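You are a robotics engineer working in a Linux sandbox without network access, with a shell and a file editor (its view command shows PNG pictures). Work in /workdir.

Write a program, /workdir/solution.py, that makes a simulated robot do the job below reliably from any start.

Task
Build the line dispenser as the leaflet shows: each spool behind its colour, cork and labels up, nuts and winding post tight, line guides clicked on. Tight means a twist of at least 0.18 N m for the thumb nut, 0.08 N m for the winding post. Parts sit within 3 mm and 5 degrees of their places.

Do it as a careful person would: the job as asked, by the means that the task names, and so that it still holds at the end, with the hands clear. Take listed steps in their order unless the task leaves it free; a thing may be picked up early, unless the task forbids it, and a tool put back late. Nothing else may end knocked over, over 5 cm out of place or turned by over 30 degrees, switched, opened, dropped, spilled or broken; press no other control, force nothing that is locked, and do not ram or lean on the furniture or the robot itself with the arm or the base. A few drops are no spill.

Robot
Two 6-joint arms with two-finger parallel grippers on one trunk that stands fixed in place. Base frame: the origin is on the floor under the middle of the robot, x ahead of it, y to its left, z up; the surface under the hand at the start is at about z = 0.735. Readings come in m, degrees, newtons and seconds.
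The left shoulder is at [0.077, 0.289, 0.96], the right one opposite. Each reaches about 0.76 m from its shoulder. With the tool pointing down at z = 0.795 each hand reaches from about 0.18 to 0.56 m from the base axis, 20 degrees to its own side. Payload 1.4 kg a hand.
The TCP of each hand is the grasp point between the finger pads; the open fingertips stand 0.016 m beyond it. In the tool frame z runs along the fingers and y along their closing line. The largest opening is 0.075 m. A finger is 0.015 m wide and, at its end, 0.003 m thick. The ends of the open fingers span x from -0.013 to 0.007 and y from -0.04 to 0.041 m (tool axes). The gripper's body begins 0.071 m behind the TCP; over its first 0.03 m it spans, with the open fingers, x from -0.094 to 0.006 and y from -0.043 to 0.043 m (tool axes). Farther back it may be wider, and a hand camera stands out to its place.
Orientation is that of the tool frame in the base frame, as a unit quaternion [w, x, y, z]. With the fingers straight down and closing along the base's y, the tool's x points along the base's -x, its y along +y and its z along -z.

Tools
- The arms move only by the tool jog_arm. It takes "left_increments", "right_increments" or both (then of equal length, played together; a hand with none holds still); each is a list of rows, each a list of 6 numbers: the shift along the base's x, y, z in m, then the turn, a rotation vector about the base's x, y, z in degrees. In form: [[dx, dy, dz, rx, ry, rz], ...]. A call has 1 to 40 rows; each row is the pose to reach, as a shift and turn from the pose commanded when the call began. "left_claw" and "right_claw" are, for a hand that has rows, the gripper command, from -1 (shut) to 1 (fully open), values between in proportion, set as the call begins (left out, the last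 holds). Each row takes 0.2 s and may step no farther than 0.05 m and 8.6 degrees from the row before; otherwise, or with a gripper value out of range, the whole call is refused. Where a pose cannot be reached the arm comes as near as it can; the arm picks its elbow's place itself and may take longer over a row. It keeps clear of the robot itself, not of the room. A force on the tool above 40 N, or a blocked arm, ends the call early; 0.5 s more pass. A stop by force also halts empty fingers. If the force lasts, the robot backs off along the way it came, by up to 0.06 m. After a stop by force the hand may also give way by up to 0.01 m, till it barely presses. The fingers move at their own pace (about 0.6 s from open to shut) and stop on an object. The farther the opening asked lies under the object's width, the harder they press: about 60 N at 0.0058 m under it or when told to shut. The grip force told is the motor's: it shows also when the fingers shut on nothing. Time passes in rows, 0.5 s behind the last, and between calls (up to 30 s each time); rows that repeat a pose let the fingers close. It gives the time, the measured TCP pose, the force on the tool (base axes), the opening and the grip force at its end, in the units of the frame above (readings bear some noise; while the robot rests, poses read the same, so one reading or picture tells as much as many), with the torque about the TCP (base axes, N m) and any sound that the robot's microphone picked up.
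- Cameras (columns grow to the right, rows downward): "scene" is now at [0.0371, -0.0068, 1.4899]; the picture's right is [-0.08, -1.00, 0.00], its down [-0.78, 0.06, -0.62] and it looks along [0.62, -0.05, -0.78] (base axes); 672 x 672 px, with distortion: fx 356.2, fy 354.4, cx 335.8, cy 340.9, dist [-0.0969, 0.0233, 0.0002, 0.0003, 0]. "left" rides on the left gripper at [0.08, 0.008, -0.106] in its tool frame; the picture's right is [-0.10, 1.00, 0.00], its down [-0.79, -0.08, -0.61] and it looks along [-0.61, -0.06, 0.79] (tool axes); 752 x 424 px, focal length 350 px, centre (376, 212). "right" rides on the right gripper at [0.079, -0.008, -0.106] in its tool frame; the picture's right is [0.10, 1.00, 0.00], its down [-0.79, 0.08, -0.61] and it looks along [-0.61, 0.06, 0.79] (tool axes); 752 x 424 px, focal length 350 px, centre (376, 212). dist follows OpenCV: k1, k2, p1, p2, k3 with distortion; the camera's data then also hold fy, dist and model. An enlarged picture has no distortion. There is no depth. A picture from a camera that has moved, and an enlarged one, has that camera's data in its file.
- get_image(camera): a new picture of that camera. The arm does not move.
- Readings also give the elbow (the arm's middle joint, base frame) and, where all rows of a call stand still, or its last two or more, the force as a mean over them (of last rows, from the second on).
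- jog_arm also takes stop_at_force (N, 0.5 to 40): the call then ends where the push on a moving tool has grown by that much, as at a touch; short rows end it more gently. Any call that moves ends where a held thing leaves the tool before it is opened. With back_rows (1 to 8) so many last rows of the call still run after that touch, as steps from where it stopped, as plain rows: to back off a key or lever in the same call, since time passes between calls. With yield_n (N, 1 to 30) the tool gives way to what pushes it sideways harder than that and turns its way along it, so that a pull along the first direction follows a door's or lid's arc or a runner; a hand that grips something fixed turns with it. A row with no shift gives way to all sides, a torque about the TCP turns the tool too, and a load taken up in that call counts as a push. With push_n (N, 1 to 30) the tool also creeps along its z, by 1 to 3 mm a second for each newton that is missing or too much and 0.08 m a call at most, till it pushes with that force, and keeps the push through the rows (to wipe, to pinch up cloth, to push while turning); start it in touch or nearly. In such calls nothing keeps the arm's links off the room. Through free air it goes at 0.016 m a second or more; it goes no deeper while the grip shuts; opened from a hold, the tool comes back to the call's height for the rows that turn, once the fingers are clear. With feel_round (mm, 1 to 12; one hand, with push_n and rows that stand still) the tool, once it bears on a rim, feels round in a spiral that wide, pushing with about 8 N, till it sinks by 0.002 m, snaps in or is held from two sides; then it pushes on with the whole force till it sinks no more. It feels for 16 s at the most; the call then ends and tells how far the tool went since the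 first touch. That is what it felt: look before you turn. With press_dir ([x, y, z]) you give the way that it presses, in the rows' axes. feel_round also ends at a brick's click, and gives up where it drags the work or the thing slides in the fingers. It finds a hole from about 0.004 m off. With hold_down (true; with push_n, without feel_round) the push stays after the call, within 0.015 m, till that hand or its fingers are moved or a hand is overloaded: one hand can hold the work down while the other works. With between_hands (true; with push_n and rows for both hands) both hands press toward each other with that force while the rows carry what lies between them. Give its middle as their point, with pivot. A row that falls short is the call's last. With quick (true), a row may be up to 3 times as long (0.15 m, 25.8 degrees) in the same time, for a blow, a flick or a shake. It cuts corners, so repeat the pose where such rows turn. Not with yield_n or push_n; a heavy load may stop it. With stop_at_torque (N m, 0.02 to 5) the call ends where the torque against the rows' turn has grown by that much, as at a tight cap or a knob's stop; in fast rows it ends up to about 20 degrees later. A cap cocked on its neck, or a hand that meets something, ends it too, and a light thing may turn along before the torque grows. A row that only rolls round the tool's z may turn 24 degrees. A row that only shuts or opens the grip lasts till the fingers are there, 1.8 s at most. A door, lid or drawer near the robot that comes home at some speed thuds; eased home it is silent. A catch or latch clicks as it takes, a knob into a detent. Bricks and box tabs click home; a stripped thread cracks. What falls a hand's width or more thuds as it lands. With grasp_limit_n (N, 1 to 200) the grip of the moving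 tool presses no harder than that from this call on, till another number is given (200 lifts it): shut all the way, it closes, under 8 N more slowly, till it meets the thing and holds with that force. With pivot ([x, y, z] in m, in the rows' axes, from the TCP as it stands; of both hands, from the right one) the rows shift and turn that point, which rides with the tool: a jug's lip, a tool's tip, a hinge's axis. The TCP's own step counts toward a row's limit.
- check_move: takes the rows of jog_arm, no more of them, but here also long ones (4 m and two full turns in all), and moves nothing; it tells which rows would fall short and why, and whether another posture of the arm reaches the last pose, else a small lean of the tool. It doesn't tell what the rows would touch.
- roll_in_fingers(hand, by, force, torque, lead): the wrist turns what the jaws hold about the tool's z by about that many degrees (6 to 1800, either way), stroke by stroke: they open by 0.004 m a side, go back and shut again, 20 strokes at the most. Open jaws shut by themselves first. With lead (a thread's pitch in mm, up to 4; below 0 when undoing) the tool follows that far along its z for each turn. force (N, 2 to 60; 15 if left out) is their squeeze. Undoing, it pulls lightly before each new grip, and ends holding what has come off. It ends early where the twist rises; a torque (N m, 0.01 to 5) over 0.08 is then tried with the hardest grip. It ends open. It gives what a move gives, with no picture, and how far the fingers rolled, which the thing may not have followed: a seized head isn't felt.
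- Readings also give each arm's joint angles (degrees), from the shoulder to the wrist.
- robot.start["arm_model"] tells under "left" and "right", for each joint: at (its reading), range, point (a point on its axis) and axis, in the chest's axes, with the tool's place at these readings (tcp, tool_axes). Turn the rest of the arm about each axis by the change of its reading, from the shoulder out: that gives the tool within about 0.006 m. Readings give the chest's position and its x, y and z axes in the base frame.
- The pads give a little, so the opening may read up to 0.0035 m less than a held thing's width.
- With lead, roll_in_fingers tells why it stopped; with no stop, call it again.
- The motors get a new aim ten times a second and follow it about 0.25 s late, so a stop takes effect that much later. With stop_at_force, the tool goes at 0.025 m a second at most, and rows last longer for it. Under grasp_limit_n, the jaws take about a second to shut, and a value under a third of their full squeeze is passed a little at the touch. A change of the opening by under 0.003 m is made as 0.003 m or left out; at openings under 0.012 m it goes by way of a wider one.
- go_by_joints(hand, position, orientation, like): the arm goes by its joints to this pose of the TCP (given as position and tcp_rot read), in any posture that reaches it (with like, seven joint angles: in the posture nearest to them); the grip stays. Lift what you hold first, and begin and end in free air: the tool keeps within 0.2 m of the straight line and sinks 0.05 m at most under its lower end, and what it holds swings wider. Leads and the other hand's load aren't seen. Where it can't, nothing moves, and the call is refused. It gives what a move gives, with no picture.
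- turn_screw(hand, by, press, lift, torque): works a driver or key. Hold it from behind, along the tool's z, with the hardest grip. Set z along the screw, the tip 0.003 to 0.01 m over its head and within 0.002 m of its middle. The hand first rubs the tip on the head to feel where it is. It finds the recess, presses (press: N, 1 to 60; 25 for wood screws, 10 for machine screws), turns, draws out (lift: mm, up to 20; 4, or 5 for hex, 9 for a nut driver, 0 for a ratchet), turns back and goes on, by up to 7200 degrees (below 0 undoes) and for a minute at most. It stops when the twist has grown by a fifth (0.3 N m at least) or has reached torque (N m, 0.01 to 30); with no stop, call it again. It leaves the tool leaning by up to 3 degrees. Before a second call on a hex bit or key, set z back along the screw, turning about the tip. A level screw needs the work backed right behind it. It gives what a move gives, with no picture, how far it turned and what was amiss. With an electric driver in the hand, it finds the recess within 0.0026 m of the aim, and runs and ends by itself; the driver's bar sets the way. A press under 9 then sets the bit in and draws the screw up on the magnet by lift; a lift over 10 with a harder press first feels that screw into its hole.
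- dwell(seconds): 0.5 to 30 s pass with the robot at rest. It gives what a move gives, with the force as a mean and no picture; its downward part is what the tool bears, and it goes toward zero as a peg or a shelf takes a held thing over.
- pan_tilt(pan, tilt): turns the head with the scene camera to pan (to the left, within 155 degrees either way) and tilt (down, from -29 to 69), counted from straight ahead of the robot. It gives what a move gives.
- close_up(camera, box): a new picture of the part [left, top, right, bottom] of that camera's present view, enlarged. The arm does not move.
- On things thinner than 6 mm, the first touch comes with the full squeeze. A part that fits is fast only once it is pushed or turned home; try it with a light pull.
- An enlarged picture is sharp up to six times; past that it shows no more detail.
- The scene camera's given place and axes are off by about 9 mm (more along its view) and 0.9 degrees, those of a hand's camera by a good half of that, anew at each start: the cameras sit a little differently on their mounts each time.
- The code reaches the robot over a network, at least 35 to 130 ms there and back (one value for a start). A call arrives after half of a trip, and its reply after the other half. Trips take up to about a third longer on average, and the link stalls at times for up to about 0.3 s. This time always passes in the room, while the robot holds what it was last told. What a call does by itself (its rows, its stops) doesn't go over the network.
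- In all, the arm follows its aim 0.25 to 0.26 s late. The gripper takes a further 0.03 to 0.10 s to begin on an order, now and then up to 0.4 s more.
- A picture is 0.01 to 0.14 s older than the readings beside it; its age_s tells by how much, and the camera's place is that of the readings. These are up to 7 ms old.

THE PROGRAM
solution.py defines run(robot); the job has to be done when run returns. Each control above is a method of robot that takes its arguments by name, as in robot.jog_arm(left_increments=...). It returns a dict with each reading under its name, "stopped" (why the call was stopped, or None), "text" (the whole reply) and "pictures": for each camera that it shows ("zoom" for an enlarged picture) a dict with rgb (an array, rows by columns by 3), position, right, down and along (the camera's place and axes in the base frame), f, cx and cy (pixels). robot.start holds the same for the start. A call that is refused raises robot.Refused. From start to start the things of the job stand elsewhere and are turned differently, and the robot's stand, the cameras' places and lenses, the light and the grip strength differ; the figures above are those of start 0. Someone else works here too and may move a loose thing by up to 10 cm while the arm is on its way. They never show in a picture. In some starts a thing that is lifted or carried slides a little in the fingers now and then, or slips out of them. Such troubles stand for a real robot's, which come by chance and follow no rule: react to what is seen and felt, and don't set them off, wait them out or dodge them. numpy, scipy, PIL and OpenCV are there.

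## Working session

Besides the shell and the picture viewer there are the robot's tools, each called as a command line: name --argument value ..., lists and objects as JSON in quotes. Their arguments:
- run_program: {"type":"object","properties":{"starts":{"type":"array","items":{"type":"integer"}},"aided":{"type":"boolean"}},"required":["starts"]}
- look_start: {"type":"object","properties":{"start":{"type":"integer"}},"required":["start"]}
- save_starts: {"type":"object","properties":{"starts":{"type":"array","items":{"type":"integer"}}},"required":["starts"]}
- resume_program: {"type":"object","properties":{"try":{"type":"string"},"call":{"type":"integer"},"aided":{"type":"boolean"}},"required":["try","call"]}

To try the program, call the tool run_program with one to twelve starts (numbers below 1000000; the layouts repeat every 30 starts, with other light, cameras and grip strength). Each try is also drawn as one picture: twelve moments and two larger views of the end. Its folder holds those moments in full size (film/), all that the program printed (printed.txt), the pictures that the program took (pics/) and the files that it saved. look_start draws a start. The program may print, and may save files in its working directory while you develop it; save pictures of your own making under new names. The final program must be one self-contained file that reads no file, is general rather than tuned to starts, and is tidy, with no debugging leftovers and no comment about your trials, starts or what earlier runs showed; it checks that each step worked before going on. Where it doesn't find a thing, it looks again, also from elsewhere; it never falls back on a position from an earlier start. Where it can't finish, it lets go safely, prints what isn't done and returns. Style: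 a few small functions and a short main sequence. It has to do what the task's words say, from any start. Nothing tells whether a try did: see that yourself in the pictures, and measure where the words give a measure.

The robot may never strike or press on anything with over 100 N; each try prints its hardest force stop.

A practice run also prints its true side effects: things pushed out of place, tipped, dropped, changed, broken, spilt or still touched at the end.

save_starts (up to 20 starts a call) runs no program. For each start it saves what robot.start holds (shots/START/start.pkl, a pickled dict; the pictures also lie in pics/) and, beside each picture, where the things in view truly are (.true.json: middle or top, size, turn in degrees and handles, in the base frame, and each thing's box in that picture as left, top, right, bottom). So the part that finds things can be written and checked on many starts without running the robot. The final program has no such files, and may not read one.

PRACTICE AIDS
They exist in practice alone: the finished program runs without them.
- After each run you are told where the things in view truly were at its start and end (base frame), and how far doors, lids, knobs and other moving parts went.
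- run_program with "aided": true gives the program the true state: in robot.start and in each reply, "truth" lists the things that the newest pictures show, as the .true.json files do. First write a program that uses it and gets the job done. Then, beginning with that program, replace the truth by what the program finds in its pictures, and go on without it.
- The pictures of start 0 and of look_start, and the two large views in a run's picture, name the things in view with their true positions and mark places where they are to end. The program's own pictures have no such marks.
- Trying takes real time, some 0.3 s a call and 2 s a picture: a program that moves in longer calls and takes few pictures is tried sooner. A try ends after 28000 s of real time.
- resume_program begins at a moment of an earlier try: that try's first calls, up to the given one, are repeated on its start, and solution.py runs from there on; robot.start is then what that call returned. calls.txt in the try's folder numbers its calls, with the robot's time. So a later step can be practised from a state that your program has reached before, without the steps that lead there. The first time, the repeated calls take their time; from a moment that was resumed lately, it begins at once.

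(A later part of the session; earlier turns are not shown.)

```bash
cd /workdir/src; cat m3_vision.py m4_survey.py
```

```text
# ---------------------------------------------------------------- pictures

def opponent(rgb):
    """Lightness, red over green and green over blue, all as logarithms."""
    log = np.log(rgb + 10)
    return np.stack([log.mean(-1), log[..., 0] - log[..., 1], log[..., 1] - log[..., 2]], -1)


def sample(image, pixels):
    flat = pixels.reshape(-1, pixels.shape[-2], 2).astype(np.float32)
    found = cv2.remap(image, flat, None, cv2.INTER_LINEAR, borderValue=(np.nan,) * 3)
    return found.reshape(pixels.shape[:-1] + image.shape[2:])


class View:
    """A picture without distortion, with the pose of its camera."""

    def __init__(self, picture, correction=np.eye(4)):
        axes = Rotation.from_matrix(np.transpose([picture[k] for k in ('right', 'down', 'along')]))
        self.pose = correction @ pose(picture['position'], axes.as_matrix())
        self.eye = self.pose[:3, 3]
        self.f, self.centre = picture['f'], np.array([picture['cx'], picture['cy']]) - .5
        self.rgb = picture['rgb'].astype(np.float32)

    def pixels(self, points):
        seen = (points - self.eye) @ self.pose[:3, :3]
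        return seen[..., :2] / np.maximum(seen[..., 2:], 1e-3) * self.f + self.centre

    def slope(self, points, directions):
        """The way that these directions run in the picture."""
        return unit(self.pixels(points + 1e-4 * directions) - self.pixels(points) + 1e-9)

    @cached_property
    def tint(self):
        """Colours relative to the blue of the table."""
        tint = opponent(cv2.GaussianBlur(self.rgb, (0, 0), 1))
        table = tint[::4, ::4].reshape(-1, 3)
        table = table[(table[:, 0] > 4.2) & np.all(abs(table[:, 1:] + .16) < .13, 1)]
        return tint - np.float32(np.median(table, 0) if len(table) > 50 else [5.1, -.12, -.13])

    @cached_property
    def grain(self):
        """Direction of the edges as a doubled angle, nearly of unit length where they are clear."""
        log = np.log(cv2.GaussianBlur(self.rgb, (0, 0), 1) + 25)
        x, y = cv2.Sobel(log, -1, 1, 0) / 8, cv2.Sobel(log, -1, 0, 1) / 8
        grain = np.dstack([(x * x - y * y).mean(-1), (2 * x * y).mean(-1)])
        grain /= (x * x + y * y).mean(-1, keepdims=True) + .012 ** 2
        return cv2.GaussianBlur(grain, (0, 0), max(1, self.f / 700))

    def classes(self, points):
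        """For each class of colour, which of the points show it."""
        light, red, yellow = np.moveaxis(sample(self.tint, self.pixels(points)), -1, 0)
        warm = red + yellow
        return dict(table=(warm < .13) & (warm > -.25) & (yellow < .12) & (light > -.9),
                    pale=(warm > .17) & (red < .26) & (yellow < .35) & (light > -.6),
                    grey=(warm > .12) & (warm < .3) & (light > -.9), blue=warm < -.3, yellow=(yellow > .62) & (red > .1),
                    brown=(red > .29) & (yellow < .62), black=light < -.8)


# ---------------------------------------------------------------- what things look like

# Points on edges, the way the edges run and their outward side; then the step in colour
# across them, how far it may be off, and whether they lie in shade, so that only the hue tells.
Edges = namedtuple('Edges', 'points along out step spread shaded', defaults=(0, 1e3, False))

# Rims in mm: radius, height, and the cosine up to which they show, from the side of the eye.
RIMS = dict(disc=[(18.55, 10, -1), (18.96, 7.4, .35), (18.96, .35, .35), (5.33, 10, -1)],
            spool=[(26.6, 28, -1), (26.6, 0, .35), (26.6, 1.9, .75), (5.3, 28, -1)],
            nut=[(13.95, 15.4, -1), (13.45, 16, .75), (13.95, 5.4, .35), (5.15, 16, -1)],
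            post=[(4.01, 61.9, -1), (5.52, 59.84, -.2), (8.95, 23.75, .3), (10.09, 0, .35)])
FLANKS = dict(post=[((6.25, 40), (5.52, 59.8)), ((10.09, 4), (10.09, 22))])    # from, to: radius, height
GUIDE_BODY, GUIDE_BEVEL, BASE_BEVEL = np.array([.01794, .014, .0223]), .00113, .0023
LABEL_STEPS = dict(blue=((-.5, -.35, -.5), (.2, .15, .18)), yellow=((-.3, .1, .8), (.2, .06, .3)),
                   brown=((-.75, .25, .18), (.25, .11, .14)))


def round_outline(kind, eye):
    points, along, toward = [], [], np.arctan2(eye[1], eye[0])
    for radius, height, least in RIMS[kind]:
        a = np.linspace(-np.pi, np.pi, 48 if radius > 8 else 24, endpoint=False)
        a = a[np.cos(a) >= least] + toward
        out = np.c_[np.cos(a), np.sin(a), 0 * a]
        points.append(out * radius + height * UP)
        along.append(np.cross(UP, out))
    for foot, top in FLANKS.get(kind, ()):
        for a in toward + np.array([-1, 1]) * np.arccos(min(1, foot[0] / 1e3 / norm(eye[:2]))):
            points.append(np.linspace(foot, top, 14) @ [[np.cos(a), np.sin(a), 0], UP])
            along.append(np.tile(UP, (14, 1)))
    return np.vstack(points) / 1e3, np.vstack(along)


def profile_outline(kind, eye):
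    """The rims and flanks of a round part that it does not hide itself, from whichever side it is seen."""
    profile, points, along = np.array(PROFILES[kind]), [], []
    for radius, height in profile:
        a = np.linspace(-np.pi, np.pi, int(radius * 2.5), endpoint=False)
        out = np.c_[np.cos(a), np.sin(a), 0 * a]
        points.append(out * radius + height * UP)
        along.append(np.cross(UP, out))
    for foot, top in zip(profile, profile[1:]):
        count = int((top[1] - foot[1]) / 1.5)
        for a in np.radians(heading(eye)) + np.array([-1, 1]) * np.arccos(min(1, foot[0] / 1e3 / norm(eye[:2]))):
            points.append(np.linspace(foot, top, count) @ [[np.cos(a), np.sin(a), 0], UP])
            along.append(np.tile(UP, (count, 1)))
    points, along = np.vstack(points), np.vstack(along)
    sight = unit(eye * 1e3 - points)
    rays = points[:, None] + sight[:, None] * np.geomspace(1, 60, 40)[:, None]
    hidden = np.any(norm(rays[..., :2], axis=-1) < np.interp(rays[..., 2], *profile.T[::-1], 0, 0) - .2, 1)
    plain = ~hidden & (norm(np.cross(along, sight), axis=1) > .45)
    return points[plain] / 1e3, along[plain]


def guide_outline(eye):
    """The edges of the guide's body between a face that shows and one that does not, and of its eyelet."""
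    middle, half = GUIDE_BODY * UP / 2, GUIDE_BODY / 2 - GUIDE_BEVEL
    points, along = [], []
    for corner in grid((-1, 0, 1), (-1, 0, 1), (-1, 0, 1)):
        if abs(corner).sum() == 2 and np.sum(corner * (eye - middle) > half) == 1:
            way = 1 - abs(corner)
            out = unit(np.cross(way, eye - middle - corner * half))
            points.append(middle + np.linspace(corner - way, corner + way, 16) * half
                          + GUIDE_BEVEL * out * np.sign(out @ corner))
            along.append(np.tile(way, (16, 1)))
    for a in range(-120, 121, 8):
        way, _, spoke = rot([0, a, 0]).T
        out = unit(np.cross(way, eye - .0273 * UP))
        points.append(.0273 * UP + .0044 * spoke + .0012 * out * np.sign(out @ spoke))
        along.append(way)
    return np.vstack(points), np.vstack(along)


def rectangle(low, high, spacing):
    """Points along the sides of a level rectangle, and their outward directions."""
    corners = np.array([low, [high[0], low[1]], high, [low[0], high[1]], low]) @ np.eye(2, 3)
    points, out = [], []
    for a, b in zip(corners, corners[1:]):
        points.append(np.linspace(a, b, int(norm(b - a) / spacing) + 2)[1:-1])
        out.append(np.tile(np.cross(unit(b - a), UP), (len(points[-1]), 1)))
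    return np.vstack(points), np.vstack(out)


def base_edges(eye):
    """The far sides of the base's top, the lower border of its near sides, and the borders of its labels."""
    points, out = rectangle(-BASE_HALF, BASE_HALF, .005)
    slant, along = np.sum((eye - points) * out, 1) / eye[2], np.cross(UP, out)
    far, near = slant < -.15, (slant > .05) & (np.arange(len(points)) % 2 == 0)
    bevel = (points - BASE_BEVEL * (out + UP))[far]
    across = unit(np.cross(along[far], eye - bevel))
    edges = [Edges(bevel + BASE_BEVEL * across, along[far], across, (.25, .13, .16), (.4, .06, .08)),
             Edges(points[near] - .007 * UP, along[near], out[near], (0, .13, .16), (.4, .06, .08), True)]
    for colour, x in SLOTS.items():
        points, out = rectangle((x - LABEL_HALF, LABEL_Y[0]), (x + LABEL_HALF, LABEL_Y[1]), .0025)
        edges.append(Edges(points, np.cross(UP, out), out, *LABEL_STEPS[colour]))
    return edges


def edges_of(view, kind, T):
    """The edges that a thing at the pose T shows in this view, in its own frame."""
    eye = apply(inv(T), view.eye)
    if kind == 'base':
        return base_edges(eye)
    if kind in FALLS:
        kind, foot = FALLS[kind].kind, lie(kind)
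        seen_from = apply(inv(foot), eye)
        points, along = guide_outline(seen_from) if kind == 'guide' else profile_outline(kind, seen_from)
        points, along = apply(foot, points), along @ foot[:3, :3].T
    else:
        points, along = guide_outline(eye) if kind == 'guide' else round_outline(kind, eye)
    return [Edges(points, along, unit(np.cross(along, eye - points)))]


# ---------------------------------------------------------------- finding and measuring

def match_base(view, T, span, turns):
    """Rough pose of the base within span of T, from the colours in the plane of its top."""
    cell = .002 if span < .1 else .003
    xs, shifts = np.arange(-.16, .16, cell), np.arange(-.16 - span, .16 + span, cell)
    seen = view.classes(apply(T, grid(shifts, shifts)).reshape(len(shifts), -1, 3))
    best = -np.inf, T
    for turn in turns:
        x, y = (grid(xs, xs) @ rot(UP * turn)).T[:2].reshape(2, len(xs), -1)
        rim = np.maximum(abs(x) - BASE_HALF[0], abs(y) - BASE_HALF[1])
        labels = {colour: 4 * ((abs(x - at) < LABEL_HALF) & (y > LABEL_Y[0]) & (y < LABEL_Y[1]))
                  for colour, at in SLOTS.items()}
        weights = dict(labels, table=np.where(rim < 0, -1, .5 * (rim < .02)),
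                       pale=np.where(rim < 0, .3, -1. * (rim < .02)) - sum(labels.values()) / 4)
        scores = sum(cv2.matchTemplate(np.float32(seen[k]), np.float32(w), cv2.TM_CCORR)
                     for k, w in weights.items())
        _, score, _, (j, i) = cv2.minMaxLoc(scores * cell ** 2)
        if score > best[0]:
            best = score, T @ upright([i * cell - span, j * cell - span, 0], turn)
    return best


def agreement(view, kind, T, shifts):
    """The outline of a part at T, and how well each point of it shows (up to 1) after each of these shifts."""
    edges = edges_of(view, kind, T)[0]
    points = apply(T, edges.points)
    x, y = view.slope(points, edges.along @ T[:3, :3].T).T
    grain = np.nan_to_num(sample(view.grain, view.pixels(shifts[:, None] + points)))
    return points, grain[..., 0] * (y * y - x * x) - 2 * grain[..., 1] * x * y


def match_part(view, kind, T, span, turns=(0,), cell=.001):
    """Rough pose of a part within span of T, and how well its outline shows there (up to 1)."""
    steps = np.arange(-span, span + 1e-6, cell)
    shifts = grid(steps, steps) @ T[:3, :3].T
    best = -np.inf, T
    for turn in (0,) if kind in ROUND else turns:
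        turned = T @ upright(0, turn)
        scores = agreement(view, kind, turned, shifts)[1].mean(1)
        if scores.max() > best[0]:
            best = scores.max(), pose(shifts[scores.argmax()]) @ turned
    return best


def evidence(view, kind, T):
    """A measure of the length of edges in the view that a part at T accounts for."""
    points, shown = agreement(view, kind, T, np.zeros((1, 3)))
    rays = unit(points - view.eye) * norm(T[:3, 3] - view.eye)
    crowd = np.exp(-(norm(rays[:, None] - rays, axis=-1) / .0022) ** 2 / 2).sum(1)
    return np.sum((shown[0] - .15) / crowd)


def trace(view, T, edges, reach):
    """Seeks each edge point across its edge: those found, their pixels and the edge's normals."""
    points = apply(T, edges.points)
    along = view.slope(points, edges.along @ T[:3, :3].T)
    normal = along @ [[0, -1], [1, 0]]
    normal *= np.sign(np.sum(normal * view.slope(points, edges.out @ T[:3, :3].T), 1, keepdims=True))
    line = view.pixels(points)[:, None] + normal[:, None] * np.arange(-reach - 5, reach + 6)[:, None]
    profile = sum(sample(view.rgb, line + k * along[:, None]) for k in (-1, 0, 1)) / 3
    if edges.shaded:
        profile = 150 * (profile + 10) / (profile + 10).mean(-1, keepdims=True)
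    at = [profile[:, k:k + 2 * reach + 1] for k in range(11)]
    inner, outer = sum(at[1:4]) / 3, sum(at[7:10]) / 3
    miss = np.sum(((opponent(inner) - opponent(outer) - edges.step) / edges.spread) ** 2, -1)
    contrast = norm(inner - outer, axis=-1) + 1e-3
    before, here, after = (np.sum((at[k - 1] - at[k + 1]) * (inner - outer), -1) / contrast for k in (4, 5, 6))
    crest = (miss < 7) & (here >= before) & (here >= after) & (here > contrast / 4)
    offsets = np.arange(-reach, reach + 1)
    score = np.where(crest, np.sqrt(abs(here)) * np.exp(-miss / 8 - (offsets / (reach + 1)) ** 2 / 2), 0)
    i = np.flatnonzero(score.max(1) > 0)
    k = score[i].argmax(1)
    finer = (before - after)[i, k] / 2 / np.minimum((before - 2 * here + after)[i, k], -1e-6)
    return edges.points[i], line[i, k + 5] + normal[i] * finer[:, None], normal[i]


def fit(view, kind, guess, doubt, reaches):
    """Exact pose of a thing near the guess, and how many edge points bear it out.

    doubt: how far the guess may be off along, and (in radians) about, its own axes.
    """
    T, doubt = guess, np.asarray(doubt)
    for reach in reaches:
        found = [trace(view, T, edges, reach) for edges in edges_of(view, kind, T) if len(edges.points)]
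        points, pixels, normals = map(np.concatenate, zip(*found))
        if len(points) < 10:
            return guess, 0
        for scale in np.geomspace(max(reach / 2, .8), max(reach / 8, .6), 5):
            seen = inv(view.pose) @ T
            X = apply(seen, points)
            miss = np.sum((view.pixels(apply(T, points)) - pixels) * normals, 1)
            pull = np.c_[normals, -np.sum(normals * X[:, :2], 1) / X[:, 2]] * view.f / X[:, 2:] @ seen[:3, :3]
            J = np.c_[pull, np.cross(points, pull)]
            weights = 1 / (scale + miss ** 2 / scale) ** 2
            moved = inv(guess) @ T
            step = -np.linalg.solve(J.T * weights @ J + np.diag(doubt ** -2), J.T @ (weights * miss)
                                    + np.r_[moved[:3, 3], np.radians(rvec(moved[:3, :3]))] / doubt ** 2)
            T = T @ pose(step[:3], rot(np.degrees(step[3:])))
    return T, np.sum(abs(miss) < 1.5)


def tint_of(view, kind, T):
    """The middling colour of a part's top, or of its side where that tells more."""
    if kind in FALLS:
        width, height = KINDS[FALLS[kind].kind][:2]
        across = np.array([-.25, 0, .25]) * width
        points = apply(lie(kind), grid(across, across, np.array([.1, .3, .5]) * height))
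    else:
        width, height = KINDS[kind][:2]
        radius, heights = dict(spool=(.45, (.3, .6, 1)), guide=(.3, (.3, .6)), post=(.1, (.2, .6))).get(kind, (.36, (1,)))
        a = np.radians(heading(apply(inv(T), view.eye)) + np.linspace(-1, 1, 12) * (60 if heights[0] < 1 else 165))
        points = np.vstack([np.c_[np.cos(a), np.sin(a), 0 * a] * radius * width + UP * height * h for h in heights])
    return np.median(np.nan_to_num(sample(view.tint, view.pixels(apply(T, points)))), 0)


def shows_top(view, kind, foot):
    """Whether the end of a disc, spool or nut that faces the camera looks like its top."""
    width, height = KINDS[kind][:2]
    end = height - .001 if apply(inv(foot), view.eye)[2] > 0 else .001
    ring = np.vstack([np.outer(np.linspace(.25, .41, 12) * width, rot(UP * a)[:, 0]) for a in range(0, 360, 3)])
    pixels = view.pixels(apply(foot, ring + UP * end))
    edged = np.mean(norm(sample(view.grain, pixels), axis=-1) > .5)
    cork = np.mean(sample(view.tint, pixels)[:, 1:].sum(1) > .58)
    note('  face', kind, edged, cork)  #D
    return dict(disc=cork > .5, spool=edged > .1, nut=edged < .25)[kind]        # cork, lettering, no collar

# ---------------------------------------------------------------- the survey

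# For each sort of part: its class of colour, its tint, and how far the tint may be off.
LOOKS = {('disc', ''): ('brown', (-.25, .42, .5), (.35, .1, .14)),
         ('spool', 'blue'): ('blue', (-.75, -.3, -.46), (.5, .2, .2)),
         ('spool', 'yellow'): ('yellow', (-.5, .28, 1.1), (.5, .12, .35)),
         ('spool', 'brown'): ('brown', (-.95, .42, .3), (.45, .14, .15)),
         ('nut', ''): ('yellow', (-.5, .37, .95), (.55, .12, .25)),
         ('guide', ''): ('black', (-1.25, .13, .09), (.4, .12, .12)),
         ('post', ''): ('pale', (0, .15, .16), (.35, .07, .08))}
CELL = .004
FIELD = grid(np.arange(.1, 1, CELL), np.arange(-.9, .9, CELL), [TABLE]).reshape(225, -1, 3)


def panorama(robot, correction):
    """One view of the whole table, joined from two enlarged pictures."""
    left, right = (robot.close_up(camera='scene', box=box)['pictures']['zoom']
                   for box in ([40, 150, 360, 470], [312, 150, 632, 470]))
    scale, (height, width) = left['f'] / right['f'], left['rgb'].shape[:2]
    shift = [left[k] - scale * right[k] for k in ('cx', 'cy')]
    rgb = cv2.warpAffine(right['rgb'], np.c_[scale * np.eye(2), shift], (int(shift[0] + scale * width), height),
                         borderMode=cv2.BORDER_REPLICATE)
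    rgb[:, :width] = left['rgb']
    return View(dict(left, rgb=rgb), correction)


def without_specks(mask, size):
    disc = cv2.getStructuringElement(cv2.MORPH_ELLIPSE, (int(size / CELL) | 1,) * 2)
    return cv2.morphologyEx(np.uint8(mask), cv2.MORPH_OPEN, disc) > 0


def table_top(view):
    """The cells of FIELD that lie on the table, and those of them that show it bare."""
    bare = view.classes(FIELD)['table']
    broad = without_specks(bare, .03)
    columns = np.flatnonzero(broad[FIELD[:, 0, 0] > .45].mean(0) > .2)
    if len(columns) < 50:
        raise Miss('the table is not to be seen')
    rows = np.flatnonzero(broad[:, columns].mean(1) > .4)
    top = np.zeros_like(bare)
    top[rows[0]:rows[-1], columns[0]:columns[-1]] = True
    return top, top & bare


def off_base(base, points):
    """How far the points lie beside the base; below zero over it."""
    return np.max(abs(apply(inv(base), points)[..., :2]) - BASE_HALF, -1)


def resting(base, point, yaw=0):
    """The pose under this point on the base or, beside that, on the table."""
    return upright([*point[:2], BASE_TOP if off_base(base, point) < 0 else TABLE], yaw)


def likeness(view, part, score):
    """The score of a part's outline, less what its colour speaks against it."""
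    sort = sort_of(part)
    _, tint, spread = LOOKS[sort]
    leeway = 1 if part.kind not in FALLS else 6 if sort[0] == 'disc' else 2        # a disc is steel below
    return score - .08 * np.sum(((tint_of(view, part.kind, part.pose) - tint) / spread / leeway) ** 2)


def how_it_lies(wide, close, sort, place):
    """The part of this sort that two views show near a place, whichever way it lies; or None."""
    rough, found = [], []
    for kind in [sort[0]] + [name for name, fall in FALLS.items() if fall.kind == sort[0]]:
        for sector in (0,) if kind in ROUND else range(0, 360, 96):
            T = match_part(wide, kind, place, .028, range(sector, sector + 96, 12), .002)[1]
            T = match_part(wide, kind, T, .002, (-4, 0, 4))[1]
            rough.append((evidence(wide, kind, T), kind, T))
    for _, kind, T in sorted(rough, key=lambda entry: -entry[0])[:28]:
        T = match_part(close, kind, T, .003, range(-6, 7, 3), .0006)[1]
        T = fit(close, kind, T, [.003, .003, .005, .1, .1, .1], (8, 5, 3))[0]
        foot, part = T @ lie(kind), Part(kind, sort[1], T)
        score = evidence(close, kind, T) * likeness(close, part, 1) * (1 - norm(T[:2, 2]) / 4)
        faced = unit(apply(inv(foot), close.eye))[2]
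        if sort[0] in FACED and shows_top(close, sort[0], foot) != (faced > 0):
            score *= .95 - abs(faced) / 2
        found.append((score, part))
    part = max(found, key=lambda entry: entry[0])[1]
    score = likeness(close, part, match_part(close, part.kind, part.pose, 0)[0])
    note('LIES', part.kind, score, heading(part.pose[:3, 0]))  #D
    return part if score > .45 else None


def sightings(view, base, top, sorts):
    """Everything on the table or the base that looks like a standing part of these sorts, the likeliest first."""
    found, steps = [], np.arange(-.02, .021, .004)
    within_reach = np.min(norm((FIELD[:, :, None] - SHOULDERS)[..., :2], axis=-1), -1) < .765
    for tile in FIELD[::10, ::10][(top & within_reach)[::10, ::10]]:
        tile = resting(base, tile)[:3, 3]
        for kind, colour in sorts:
            around = grid(steps, steps, [KINDS[kind].height * .6]) + tile
            if view.classes(around)[LOOKS[kind, colour][0]].sum() >= 4:
                T = match_part(view, kind, pose(tile), .02, range(0, 180, 30), .002)[1]
                score, T = match_part(view, kind, T, .003, range(-20, 21, 5))
                part = Part(kind, colour, T)
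                found.append((likeness(view, part, score) - .15 * (off_base(base, T[:3, 3]) < .01), part))
    return sorted(found, key=lambda entry: -entry[0])


class Memory:
    """What has been found out so far.

    mounted: the homes that are filled. examined: loose parts as seen from close by. false: places where none was.
    suspect: the sorts of which a part may have fallen over. orderly: for each sort, the last view in which none had.
    """

    def __init__(self):
        self.mounted, self.examined, self.false, self.suspect, self.orderly = [], [], [], set(), {}

    def forget(self, part):
        self.examined = [other for other in self.examined if not same(part, other)]


class Scene:
    """Where the base and the loose parts are, and how much room there is on the table.

    leads: where parts may lie that have to be examined.
    whim: by how much chance may sway the choice of a hold, so that a failed move isn't merely repeated.
    """

    def __init__(self, view, wanted, memory, whim):
        self.top, bare = table_top(view)
        score, self.base = match_base(view, pose([.48, 0, BASE_TOP]), .36, range(0, 360, 4))
        if score < .01:
            raise Miss('the base is not to be seen')
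        self.memory, self.whim, self.parts, self.leads = memory, whim, list(memory.examined), []
        self.right_edge = FIELD[self.top][:, 1].min()
        fixed = without_specks(self.top & ~bare & (off_base(self.base, FIELD) > .015), .085)
        self.clearing = CELL * (distance_transform_edt(self.top & ~fixed) - distance_transform_edt(fixed))
        missing = self.add(view, wanted)
        for sort in set(wanted):
            self.leads += self.doubts(view, sort, missing[sort])

    def is_new(self, view, part, others=()):
        known = self.fixtures() + self.parts + [other for other in self.memory.false if other[:2] == part[:2]]
        return not any(same(part, other) or covers(view, part, other) for other in known + list(others))

    def add(self, view, wanted):
        """Adds the wanted parts that stand in this view; faint ones become leads. Returns those still missing."""
        missing, faint = Counter(wanted) - Counter(map(sort_of, self.parts)), []
        for score, part in sightings(view, self.base, self.top, list(missing)):
            if score > .25 and missing[part[:2]] > 0 and self.is_new(view, part, faint):
                (self.parts if score > .4 else faint).append(part)
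                missing[part[:2]] -= score > .4
        self.leads += faint
        return missing

    def doubts(self, view, sort, missing):
        """Where parts of this sort may lie fallen, from what has changed since they all stood."""
        parts, before = [part for part in self.parts if sort_of(part) == sort], self.memory.orderly.get(sort, view)
        change = norm(view.tint - before.tint, axis=-1) > .12
        leads = [part for part in parts if sort in self.memory.suspect
                 and not any(same(part, other) for other in self.memory.examined)
                 and np.any(sample(np.float32(change), view.pixels(apply(part.pose, hull(part.kind) * .6))))]
        if missing:
            leads += self.patches(view, sort, sample(np.float32(change), view.pixels(FIELD + .01 * UP)) > .5)
        elif not leads and not any(part.kind in FALLS for part in parts):
            self.memory.orderly[sort] = view
            self.memory.suspect.discard(sort)
        return leads

    def patches(self, view, sort, mask):
        """Patches in this mask of FIELD that no known thing accounts for, those most like this sort first."""
        shown = view.classes(FIELD + .01 * UP)
        coloured = shown[LOOKS[sort][0]] | shown['grey'] & (sort[0] == 'disc')
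        mask = cv2.morphologyEx(np.uint8(mask & self.top & ~shown['table']), cv2.MORPH_OPEN, np.ones((2, 2)))
        for part in self.fixtures() + self.parts:
            for height in (0, .5, 1) if part.kind != 'spindle' else ():
                middle = apply(part.pose, UP * height * KINDS[part.kind].height)
                off = norm(np.cross(unit(FIELD + .01 * UP - view.eye), middle - view.eye), axis=-1)
                mask[off < KINDS[part.kind].width / 2 + .003] = 0
        count, labels = cv2.connectedComponents(mask)
        found = []
        for patch in (labels == label for label in range(1, count)):
            if 6 <= patch.sum() <= 400:
                part = Part(*sort, resting(self.base, FIELD[patch].mean(0)))
                found.append((np.sum(coloured[patch]) / (patch.sum() + 10), part))
        return [part for _, part in sorted(found, key=lambda entry: -entry[0])
                if not any(same(part, other) for other in self.memory.false)]

    def fixtures(self):
        """The spindles and what has been mounted so far."""
        spindles = [Part('spindle', colour, pose([x, SPINDLE_Y, 0])) for colour, x in SLOTS.items()]
        return [part._replace(pose=self.base @ part.pose) for part in spindles + self.memory.mounted]

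    def room(self, points):
        """Distance from the table's edge and from large things that have to stay; below zero over those."""
        cells = np.int32((points - FIELD[0, 0])[..., :2] / CELL + .5)
        i, j = np.moveaxis(np.clip(cells, 0, np.array(FIELD.shape[:2]) - 1), -1, 0)
        return self.clearing[i, j]


def same(part, other):
    return sort_of(part) == sort_of(other) and norm((part.pose - other.pose)[:2, 3]) < .022


def covers(view, part, other):
    """Whether the two are seen in the same place."""
    ways = [unit(apply(p.pose, UP * KINDS[p.kind].height / 2) - view.eye) for p in (part, other)]
    apart = norm(np.cross(*ways)) * norm(part.pose[:3, 3] - view.eye)
    return apart < .33 * (KINDS[part.kind].width + KINDS[other.kind].width)
```

```bash
cd /workdir/src; cat m5_plan.py
```

```text
# ---------------------------------------------------------------- planning

# A move that could be made. blockers: loose parts in its way. zone: the points that it needs free.
Move = namedtuple('Move', 'cost skill details blockers zone')
# A way to hold a part: the hand's pose in the frame of the part, and the part's pose.
Hold = namedtuple('Hold', 'cost grip pose blockers zone')
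UPRIGHT_REACH = .21, .445         # how near to its shoulder and how far a hand can work upright
TILTS = (0, 10, -10, -20, 20, 26, 32, 37, 42)
FINGER_END = np.array([[.007, 0, .016], [-.013, 0, .016]])
NOWHERE = np.zeros((0, 3))
TRAILING = .08          # the base turns about its middle as if its weight lay this far out


def cheapest(options):
    return min(filter(None, options), key=lambda option: option.cost, default=None)


@lru_cache
def gripper(opening):
    """Points on the fingers, the gripper's body, its camera and the wrist, in the tool frame."""
    fingers = [[x, side * (opening / 2 + y), .016 - .081 * t]
               for t in np.linspace(0, 1, 9) for side in (-1, 1) for y in (0, .003 + .023 * t)
               for x in np.linspace(-.013 - .081 * t, .007, int(3 + 8 * t))]
    body = grid(np.linspace(-.094, .006, 9), np.linspace(-.043, .043, 8), (-.071, -.101))
    box = np.linspace(-1, 1, 5)
    camera = grid(box, box, box) * [.024, .03, .024] @ rot([0, 37, 0]) + [.08, 0, -.106]
    wrist = grid((-.03, .03), (-.03, .03)) - TCP
    return np.vstack([fingers, body, camera, wrist])


def opening_for(kind):
    return min(.075, KINDS[kind].width + .02)


def grip_on(kind, tilt=0, yaw=0):
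    """The hand's pose in the frame of a part that it holds between its pads."""
    R = facing(yaw, tilt)
    height = KINDS[kind].hold - min(FINGER_END @ R[2])
    contact = .014 if 'spool' in kind else .005 if 'disc' in kind else .008       # from the fingertips
    return pose((R @ [.002, 0, contact - .016]) * [1, 1, 0] + UP * height, R)


@lru_cache
def hull(kind):
    """Points round the rims of a part."""
    if kind in FALLS:
        return apply(lie(kind), hull(FALLS[kind].kind))
    profile = np.divide(PROFILES[kind], 1e3)
    return np.vstack([rot(UP * a) @ [radius, 0, z] for a in range(0, 360, 45) for radius, z in profile])


def tipping(kind, tilt, yaw, angle):
    """A grip for raising a part's end toward x by this angle, and the part's pose when it has been."""
    grip, tipped = grip_on(kind, tilt, yaw), pose(0, rot([0, -angle, 0]))
    tipped[2, 3] = -apply(tipped, hull(kind))[:, 2].min()
    lack = max(0, .003 - apply(tipped @ grip, FINGER_END)[:, 2].min())
    return pose(lack * tipped[2, :3] * [1, 1, 0]) @ grip, tipped


def headroom(points, parts):
    """By how much the points have to be raised to pass well over the table and over the parts near them."""
    floor = np.full(len(points), TABLE + .03)
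    for part in parts:
        width, height = KINDS[part.kind][:2]
        near = norm(points[:, :2] - part.pose[:2, 3], axis=1) < width / 2 + .02
        floor[near] = np.maximum(floor[near], part.pose[2, 3] + height + .02)
    return np.max(floor - points[:, 2])


def gaps(points, parts):
    """How near the points come to each part, from the side or from above."""
    sizes = np.reshape([KINDS[part.kind][:2] for part in parts], (-1, 2))
    d = points[:, None] - np.reshape([part.pose[:3, 3] for part in parts], (-1, 3))
    return np.maximum(norm(d[..., :2], axis=-1) - sizes[:, 0] / 2, d[..., 2] - sizes[:, 1]).min(0, initial=1)


def crowding(scene, points, own, fixed=None):
    """What it costs to have the gripper at these points, and the loose parts that are in its way."""
    if points[:, 0].min() < TRUNK:
        return np.inf, []
    points = points[points[:, 2] < .83]
    floor = np.where(off_base(scene.base, points) < .003, BASE_TOP, TABLE)
    floor[(scene.room(points) < .005) & (norm(points - own[:3, 3], axis=1) > .07)] = TABLE + .025
    fixed, loose = ([part for part in parts if norm(part.pose[:3, 3] - own[:3, 3]) > .002]
                    for parts in (scene.fixtures() if fixed is None else fixed, scene.parts))
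    near_fixed, near_loose = gaps(points, fixed), gaps(points, loose)
    if np.any(points[:, 2] < floor) or np.any(near_fixed < .001):
        return np.inf, []
    blockers = [part for part, gap in zip(loose, near_loose) if gap < .004]
    return np.sum(np.clip(1 - np.r_[near_fixed, near_loose] / .015, 0, 1)) + 3 * len(blockers), blockers


def best_hold(arm, scene, kind, T, grip, pin=False, free=False):
    """The best of the ways in which the hand can be round a part at T, loose or on its pin, or None.

    With free, the part may be turned any way.
    """
    azimuth, size, across = arm.azimuth(T), KINDS[kind], heading(-grip[:3, 0])
    width = GUIDE_BODY[1] if kind == 'guide' and abs(across) < 45 else size.width
    shape = gripper(width + .008 if pin else opening_for(kind))
    margin = pose(rot(UP * azimuth) @ [.007, 0, max(.03, size.pin - size.seat + .006 if pin else 0)])
    yaws = azimuth - across + np.array([0, 20, -20, 40, -40, 65, -65, 90, -90]) if free or kind in ROUND \
        else heading(T[:3, 0]) + np.array([0, 180] if kind == 'guide' else [0])
    holds = []
    for yaw in yaws:
        hand = upright(T[:3, 3], yaw) @ grip
        slack = arm.slack(margin @ hand)
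        if slack > 0 and arm.slack(hand) > 0:
            points = apply(hand, shape)
            cost, blockers = crowding(scene, points, T)
            if norm(points[:, :2] - arm.other.hand[:2, 3], axis=1).min() < .125:
                continue
            cost += 4 * np.arccos(min(1, -grip[2, 2])) + abs(wrap(yaw + across - azimuth)) / 150 \
                + max(0, 1 - slack / 8) + scene.whim * np.random.random()
            if cost < np.inf:
                holds.append(Hold(cost, grip, upright(T[:3, 3], yaw), blockers, points[points[:, 2] < .8]))
    return cheapest(holds)


def holds_on(arms, scene, part, tilts):
    """Every arm and manner of grip that can take the part, with the best hold of that manner."""
    for arm in arms:
        for tilt in tilts:
            for across in (0,) if part.kind in ROUND else (0, 90) if part.kind == 'guide' else (0, 180):
                hold = best_hold(arm, scene, part.kind, part.pose, grip_on(part.kind, tilt, across))
                if hold:
                    yield arm, hold


def plan_mounting(arms, scene, part, home):
    """Taking the part straight to its home, which is given in the frame of the base."""
    moves = []
    for arm, source in holds_on(arms, scene, part, (0, 5, 10, 15)):
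        target = best_hold(arm, scene, part.kind, scene.base @ home.pose, source.grip, pin=True)
        if target:
            moves.append(Move(source.cost + target.cost, mount,
                              (arm, part._replace(pose=source.pose), source.grip,
                               home._replace(pose=inv(scene.base) @ target.pose)),
                              source.blockers + target.blockers, np.vstack([source.zone, target.zone])))
    return cheapest(moves)


def free_spots(scene, part, zone):
    """Places on the bare table for the part, those that are near it, roomy and handy for an arm first."""
    spots = FIELD[::5, ::5].reshape(-1, 3)
    reach = norm((spots[:, None] - SHOULDERS)[..., :2], axis=-1).min(1)
    taken = np.vstack([zone] + [other.pose[:3, 3] for other in scene.parts])
    room = np.min([scene.room(spots), off_base(scene.base, spots), spots[:, 0] - TRUNK - .02,
                   norm((spots[:, None] - taken)[..., :2], axis=-1).min(1) - .02], 0)
    cost = norm(spots - part.pose[:3, 3], axis=1) + 6 * np.maximum(0, .065 - room) \
        + 3 * np.maximum(0, reach - .42) + 4 * np.maximum(0, TRUNK + .12 - spots[:, 0])
    order = np.argsort(cost)
    return spots[order[((room > KINDS[part.kind].width / 2 + .022) & (abs(reach - .36) < .12))[order]]]


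def plan_shifting(arms, scene, part, zone=NOWHERE, then=None):
    """Setting the part down outside the zone; with then, where that finds a move for it."""
    for arm, source in sorted(holds_on(arms, scene, part, TILTS), key=lambda entry: entry[1].cost)[:4]:
        for spot in free_spots(scene, part, zone):
            for turn in (0,) if part.kind in ROUND else (0, 45, -45, 90, -90, 180):
                T = upright(spot, arm.azimuth(pose(spot)) + turn)
                target = best_hold(arm, scene, part.kind, T, source.grip)
                if target and not target.blockers and (not then or then(part._replace(pose=target.pose))):
                    return Move(source.cost + 3, shift_part, (arm, part._replace(pose=source.pose), source.grip,
                                                              target.pose), source.blockers, source.zone)
    return None


def plan_righting(arms, scene, part):
    """Turning a fallen part upright, or an overturned one onto its rim; a few degrees it falls by itself."""
    tip, spots, moves = FALLS[part.kind].tip, free_spots(scene, part, NOWHERE)[::3], []
    needed = tip if tip <= 110 else tip - 90
    for arm, angle, sign in product(arms, (needed, needed - 7, needed - 14), (1, -1)):
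        for lean in {42, 36} if angle > 55 else {0, angle // 2, min(angle, 40)}:
            grip, tipped = tipping(part.kind, sign * lean, 180 * (sign > 0), angle)
            source = angle - lean < 56 and best_hold(arm, scene, part.kind, part.pose, grip)
            targets = (best_hold(arm, scene, part.kind, pose(spot), tipped @ grip, free=True) for spot in spots)
            target = source and next((hold for hold in targets if hold and not hold.blockers), None)
            if target:
                cost = source.cost + target.cost + (needed - angle) / 4 + 5 * norm((target.pose - part.pose)[:2, 3])
                moves.append(Move(cost + 10, turn_up, (arm, part._replace(pose=source.pose), grip,
                                                       target.pose @ tipped), source.blockers, source.zone))
    return cheapest(moves)


def rake_on(arm, part, tilt, roll):
    """The pose of the shut hand with its tip on the middle of a part's top."""
    R = facing(arm.azimuth(part.pose), tilt) @ rot(UP * roll)
    return pose(apply(part.pose, UP * KINDS[part.kind].height) - R @ [-.003, np.sign(roll) * .005, .015], R)


def plan_raking(arms, scene, part):
    """Drawing a part that can't be gripped with a fingertip: a far one nearer, a flat one toward more room."""
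    arm, at, moves = min(arms, key=lambda arm: arm.radius(part.pose)), part.pose[:3, 3], []
    if arm.radius(part.pose) > .6:
        pull, tilts = rot(UP * arm.azimuth(part.pose))[:, 0] * min(-.03, .615 - arm.radius(part.pose)), (48, 52, 56, 60)
    elif part.kind in ('guide', 'post'):
        return None
    else:
        others = [other for other in scene.fixtures() + scene.parts if norm(other.pose[:3, 3] - at) > .002]

        def room(pull):
            way = at + np.outer((.4, .7, 1), pull)
            walls = np.minimum(abs(scene.room(way)), abs(off_base(scene.base, way)))
            return np.minimum(walls, gaps(way, others).min(initial=.05)).sum() + scene.whim * np.random.random() / 100

        pull, tilts = max((rot(UP * a)[:, 0] * .035 for a in range(0, 360, 20)), key=room), (-15, 10, 30, 48)
    for tilt, roll in product(tilts, (90, -90)):
        hand = rake_on(arm, part, tilt, roll)
        points = np.vstack([apply(hand, gripper(.004)) + pull * t for t in (0, .33, .67, 1)])
        cost, blockers = crowding(scene, points, part.pose)
        cost += abs(tilt) / 15 + 8 + 20 * (arm.slack(pose(-.012 * unit(pull)) @ hand) < -5) * (70 - tilt)
        if cost < np.inf:
            moves.append(Move(cost, rake, (arm, part, tilt, roll, pull), blockers, points[points[:, 2] < .8]))
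    return cheapest(moves)


def awkwardness(base, margin=0):
    """How far the pins of the base lie from where a hand can work upright, and how many hand-overs it takes."""
    pins = apply(base, [(x, y, 0) for y in (PEG_Y, SPINDLE_Y) for x in SLOTS.values()] + [(*STUD, 0)])
    reach = norm((pins[:, None] - SHOULDERS)[..., :2], axis=-1)
    beyond = np.max([UPRIGHT_REACH[0] - reach.min(1), reach.min(1) - UPRIGHT_REACH[1], TRUNK + .11 - pins[:, 0]], 0)
    far = np.r_[reach[3:6, 0] - .5, reach[3:6, 0] - .5, reach[3:6, 1] - .5, reach[[0, 1, 2, 6], 1] - .46]
    return np.maximum(0, beyond + margin), np.clip(far / .04, 0, 1).sum()


def drawn(base, handle, d):
    """The pose of the base after its point handle has been drawn by the short way d."""
    lever = base[:3, :3] @ handle
    turn = np.degrees(np.cross(lever, d)[2] / (TRAILING ** 2 + lever[:2] @ lever[:2]))
    base = upright(0, turn) @ base
    return pose(apply(upright(0, -turn) @ base, handle) + d - base[:3, :3] @ handle, base[:3, :3])


def pulls(arm, scene, handle, hold, direction):
    """The hauls, longer and longer, that draw the base by this handle in one direction."""
    rim = np.vstack([rectangle(-BASE_HALF, BASE_HALF, .03)[0], grid((-1, 1), (-1, 1)) * [*BASE_HALF, 0]])
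    at, least_room = apply(inv(scene.base), handle.pose[:3, 3]), min(.025, scene.room(apply(scene.base, rim)).min())
    loose = [part for part in scene.parts if off_base(scene.base, part.pose[:3, 3]) > 0]
    feet = np.reshape([part.pose[:3, 3] for part in loose], (-1, 3))
    margins = np.minimum([KINDS[part.kind].width / 2 + .025 for part in loose], off_base(scene.base, feet) - .002)
    base, zone, blocked = scene.base, [hold.zone], np.zeros(len(loose), bool)
    for length in np.arange(.02, .37, .02):
        base = drawn(base, at, .02 * direction)
        T = pose(apply(base, at))
        hand = upright(T[:3, 3], heading(hold.pose[:3, 0]) + arm.azimuth(T) - arm.azimuth(hold.pose)) @ hold.grip
        points = apply(hand, gripper(opening_for(handle.kind)))
        nearest, points = points[:, 0].min(), points[points[:, 2] < .82]
        fixed = [part._replace(pose=base @ inv(scene.base) @ part.pose) for part in scene.fixtures()
                 if norm(part.pose[:2, 3] - handle.pose[:2, 3]) > .002]
        if scene.room(apply(base, rim)).min() < least_room or arm.slack(hand) < 0 or nearest < TRUNK \
                or gaps(points, fixed).min() < .004:
            return
        blocked = blocked | (off_base(base, feet) < margins) | (gaps(points, loose) < .006)
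        zone.append(apply(base, rim))
        beyond, handovers = awkwardness(base, .012)
        yield Move(100 * beyond.sum() + handovers / 2 + blocked.sum() + hold.cost / 2 + length * 3 + 1, haul,
                   (arm, handle._replace(pose=hold.pose), hold.grip, np.clip(length, .03, .11) * direction),
                   [part for part, hit in zip(loose, blocked) if hit], np.vstack(zone))


def plan_hauling(arms, scene):
    """Drawing the base to a handier place, or None where it lies well enough."""
    beyond, handovers = awkwardness(scene.base, .012)
    needed = beyond.max() > .02
    if not needed and (scene.memory.mounted or handovers < 5):
        return None
    handles = {part.colour: part for part in scene.fixtures() if part.kind in ('spindle', 'spool', 'nut')}
    moves = []
    for arm in arms:
        for handle in handles.values():
            hold = cheapest(hold for _, hold in holds_on([arm], scene, handle, TILTS[4:]))
            for angle in range(80, 281, 10) if hold else ():        # pushed away, the base would dig in
                moves += pulls(arm, scene, handle, hold, rot(UP * (arm.azimuth(handle.pose) + angle))[:, 0])
    best = cheapest(moves)
    return best if best and best.cost < 100 * beyond.sum() + handovers / 2 + 2 * needed else None


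def plan(arms, scene, home):
    """The next move toward having a part in this home."""
    def direct(part):
        return plan_righting(arms, scene, part) if part.kind in FALLS else plan_mounting(arms, scene, part, home)

    parts = [part for part in scene.parts if sort_of(part) == sort_of(home)]
    stuck = [part for part in parts if part.kind in FALLS and scene.whim > 1 + 4 * np.random.random()]
    move = plan_hauling(arms, scene) or cheapest(plan_raking(arms, scene, part) for part in stuck) \
        or cheapest(map(direct, parts)) \
        or cheapest(plan_shifting(arms, scene, part, then=direct) for part in parts) \
        or cheapest(plan_raking(arms, scene, part) for part in parts)
    zone = NOWHERE
    for _ in range(4):
        if not move or not move.blockers:
            break
        zone = np.vstack([zone, move.zone])
        move = cheapest(plan_shifting(arms, scene, part, zone) or plan_raking(arms, scene, part)
                        for part in move.blockers)
    if not move or move.blockers:
        raise Miss('there is no way to get at it')
    return move


def homes():
    """Where the parts belong on the base, in the order of the leaflet."""
    rows = ('disc', SPINDLE_Y), ('spool', SPINDLE_Y), ('nut', SPINDLE_Y), ('guide', PEG_Y)
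    return [Part(kind, colour, pose([x, y, KINDS[kind].seat])) for kind, y in rows for colour, x in SLOTS.items()] \
        + [Part('post', '', pose([*STUD, 0]))]
```

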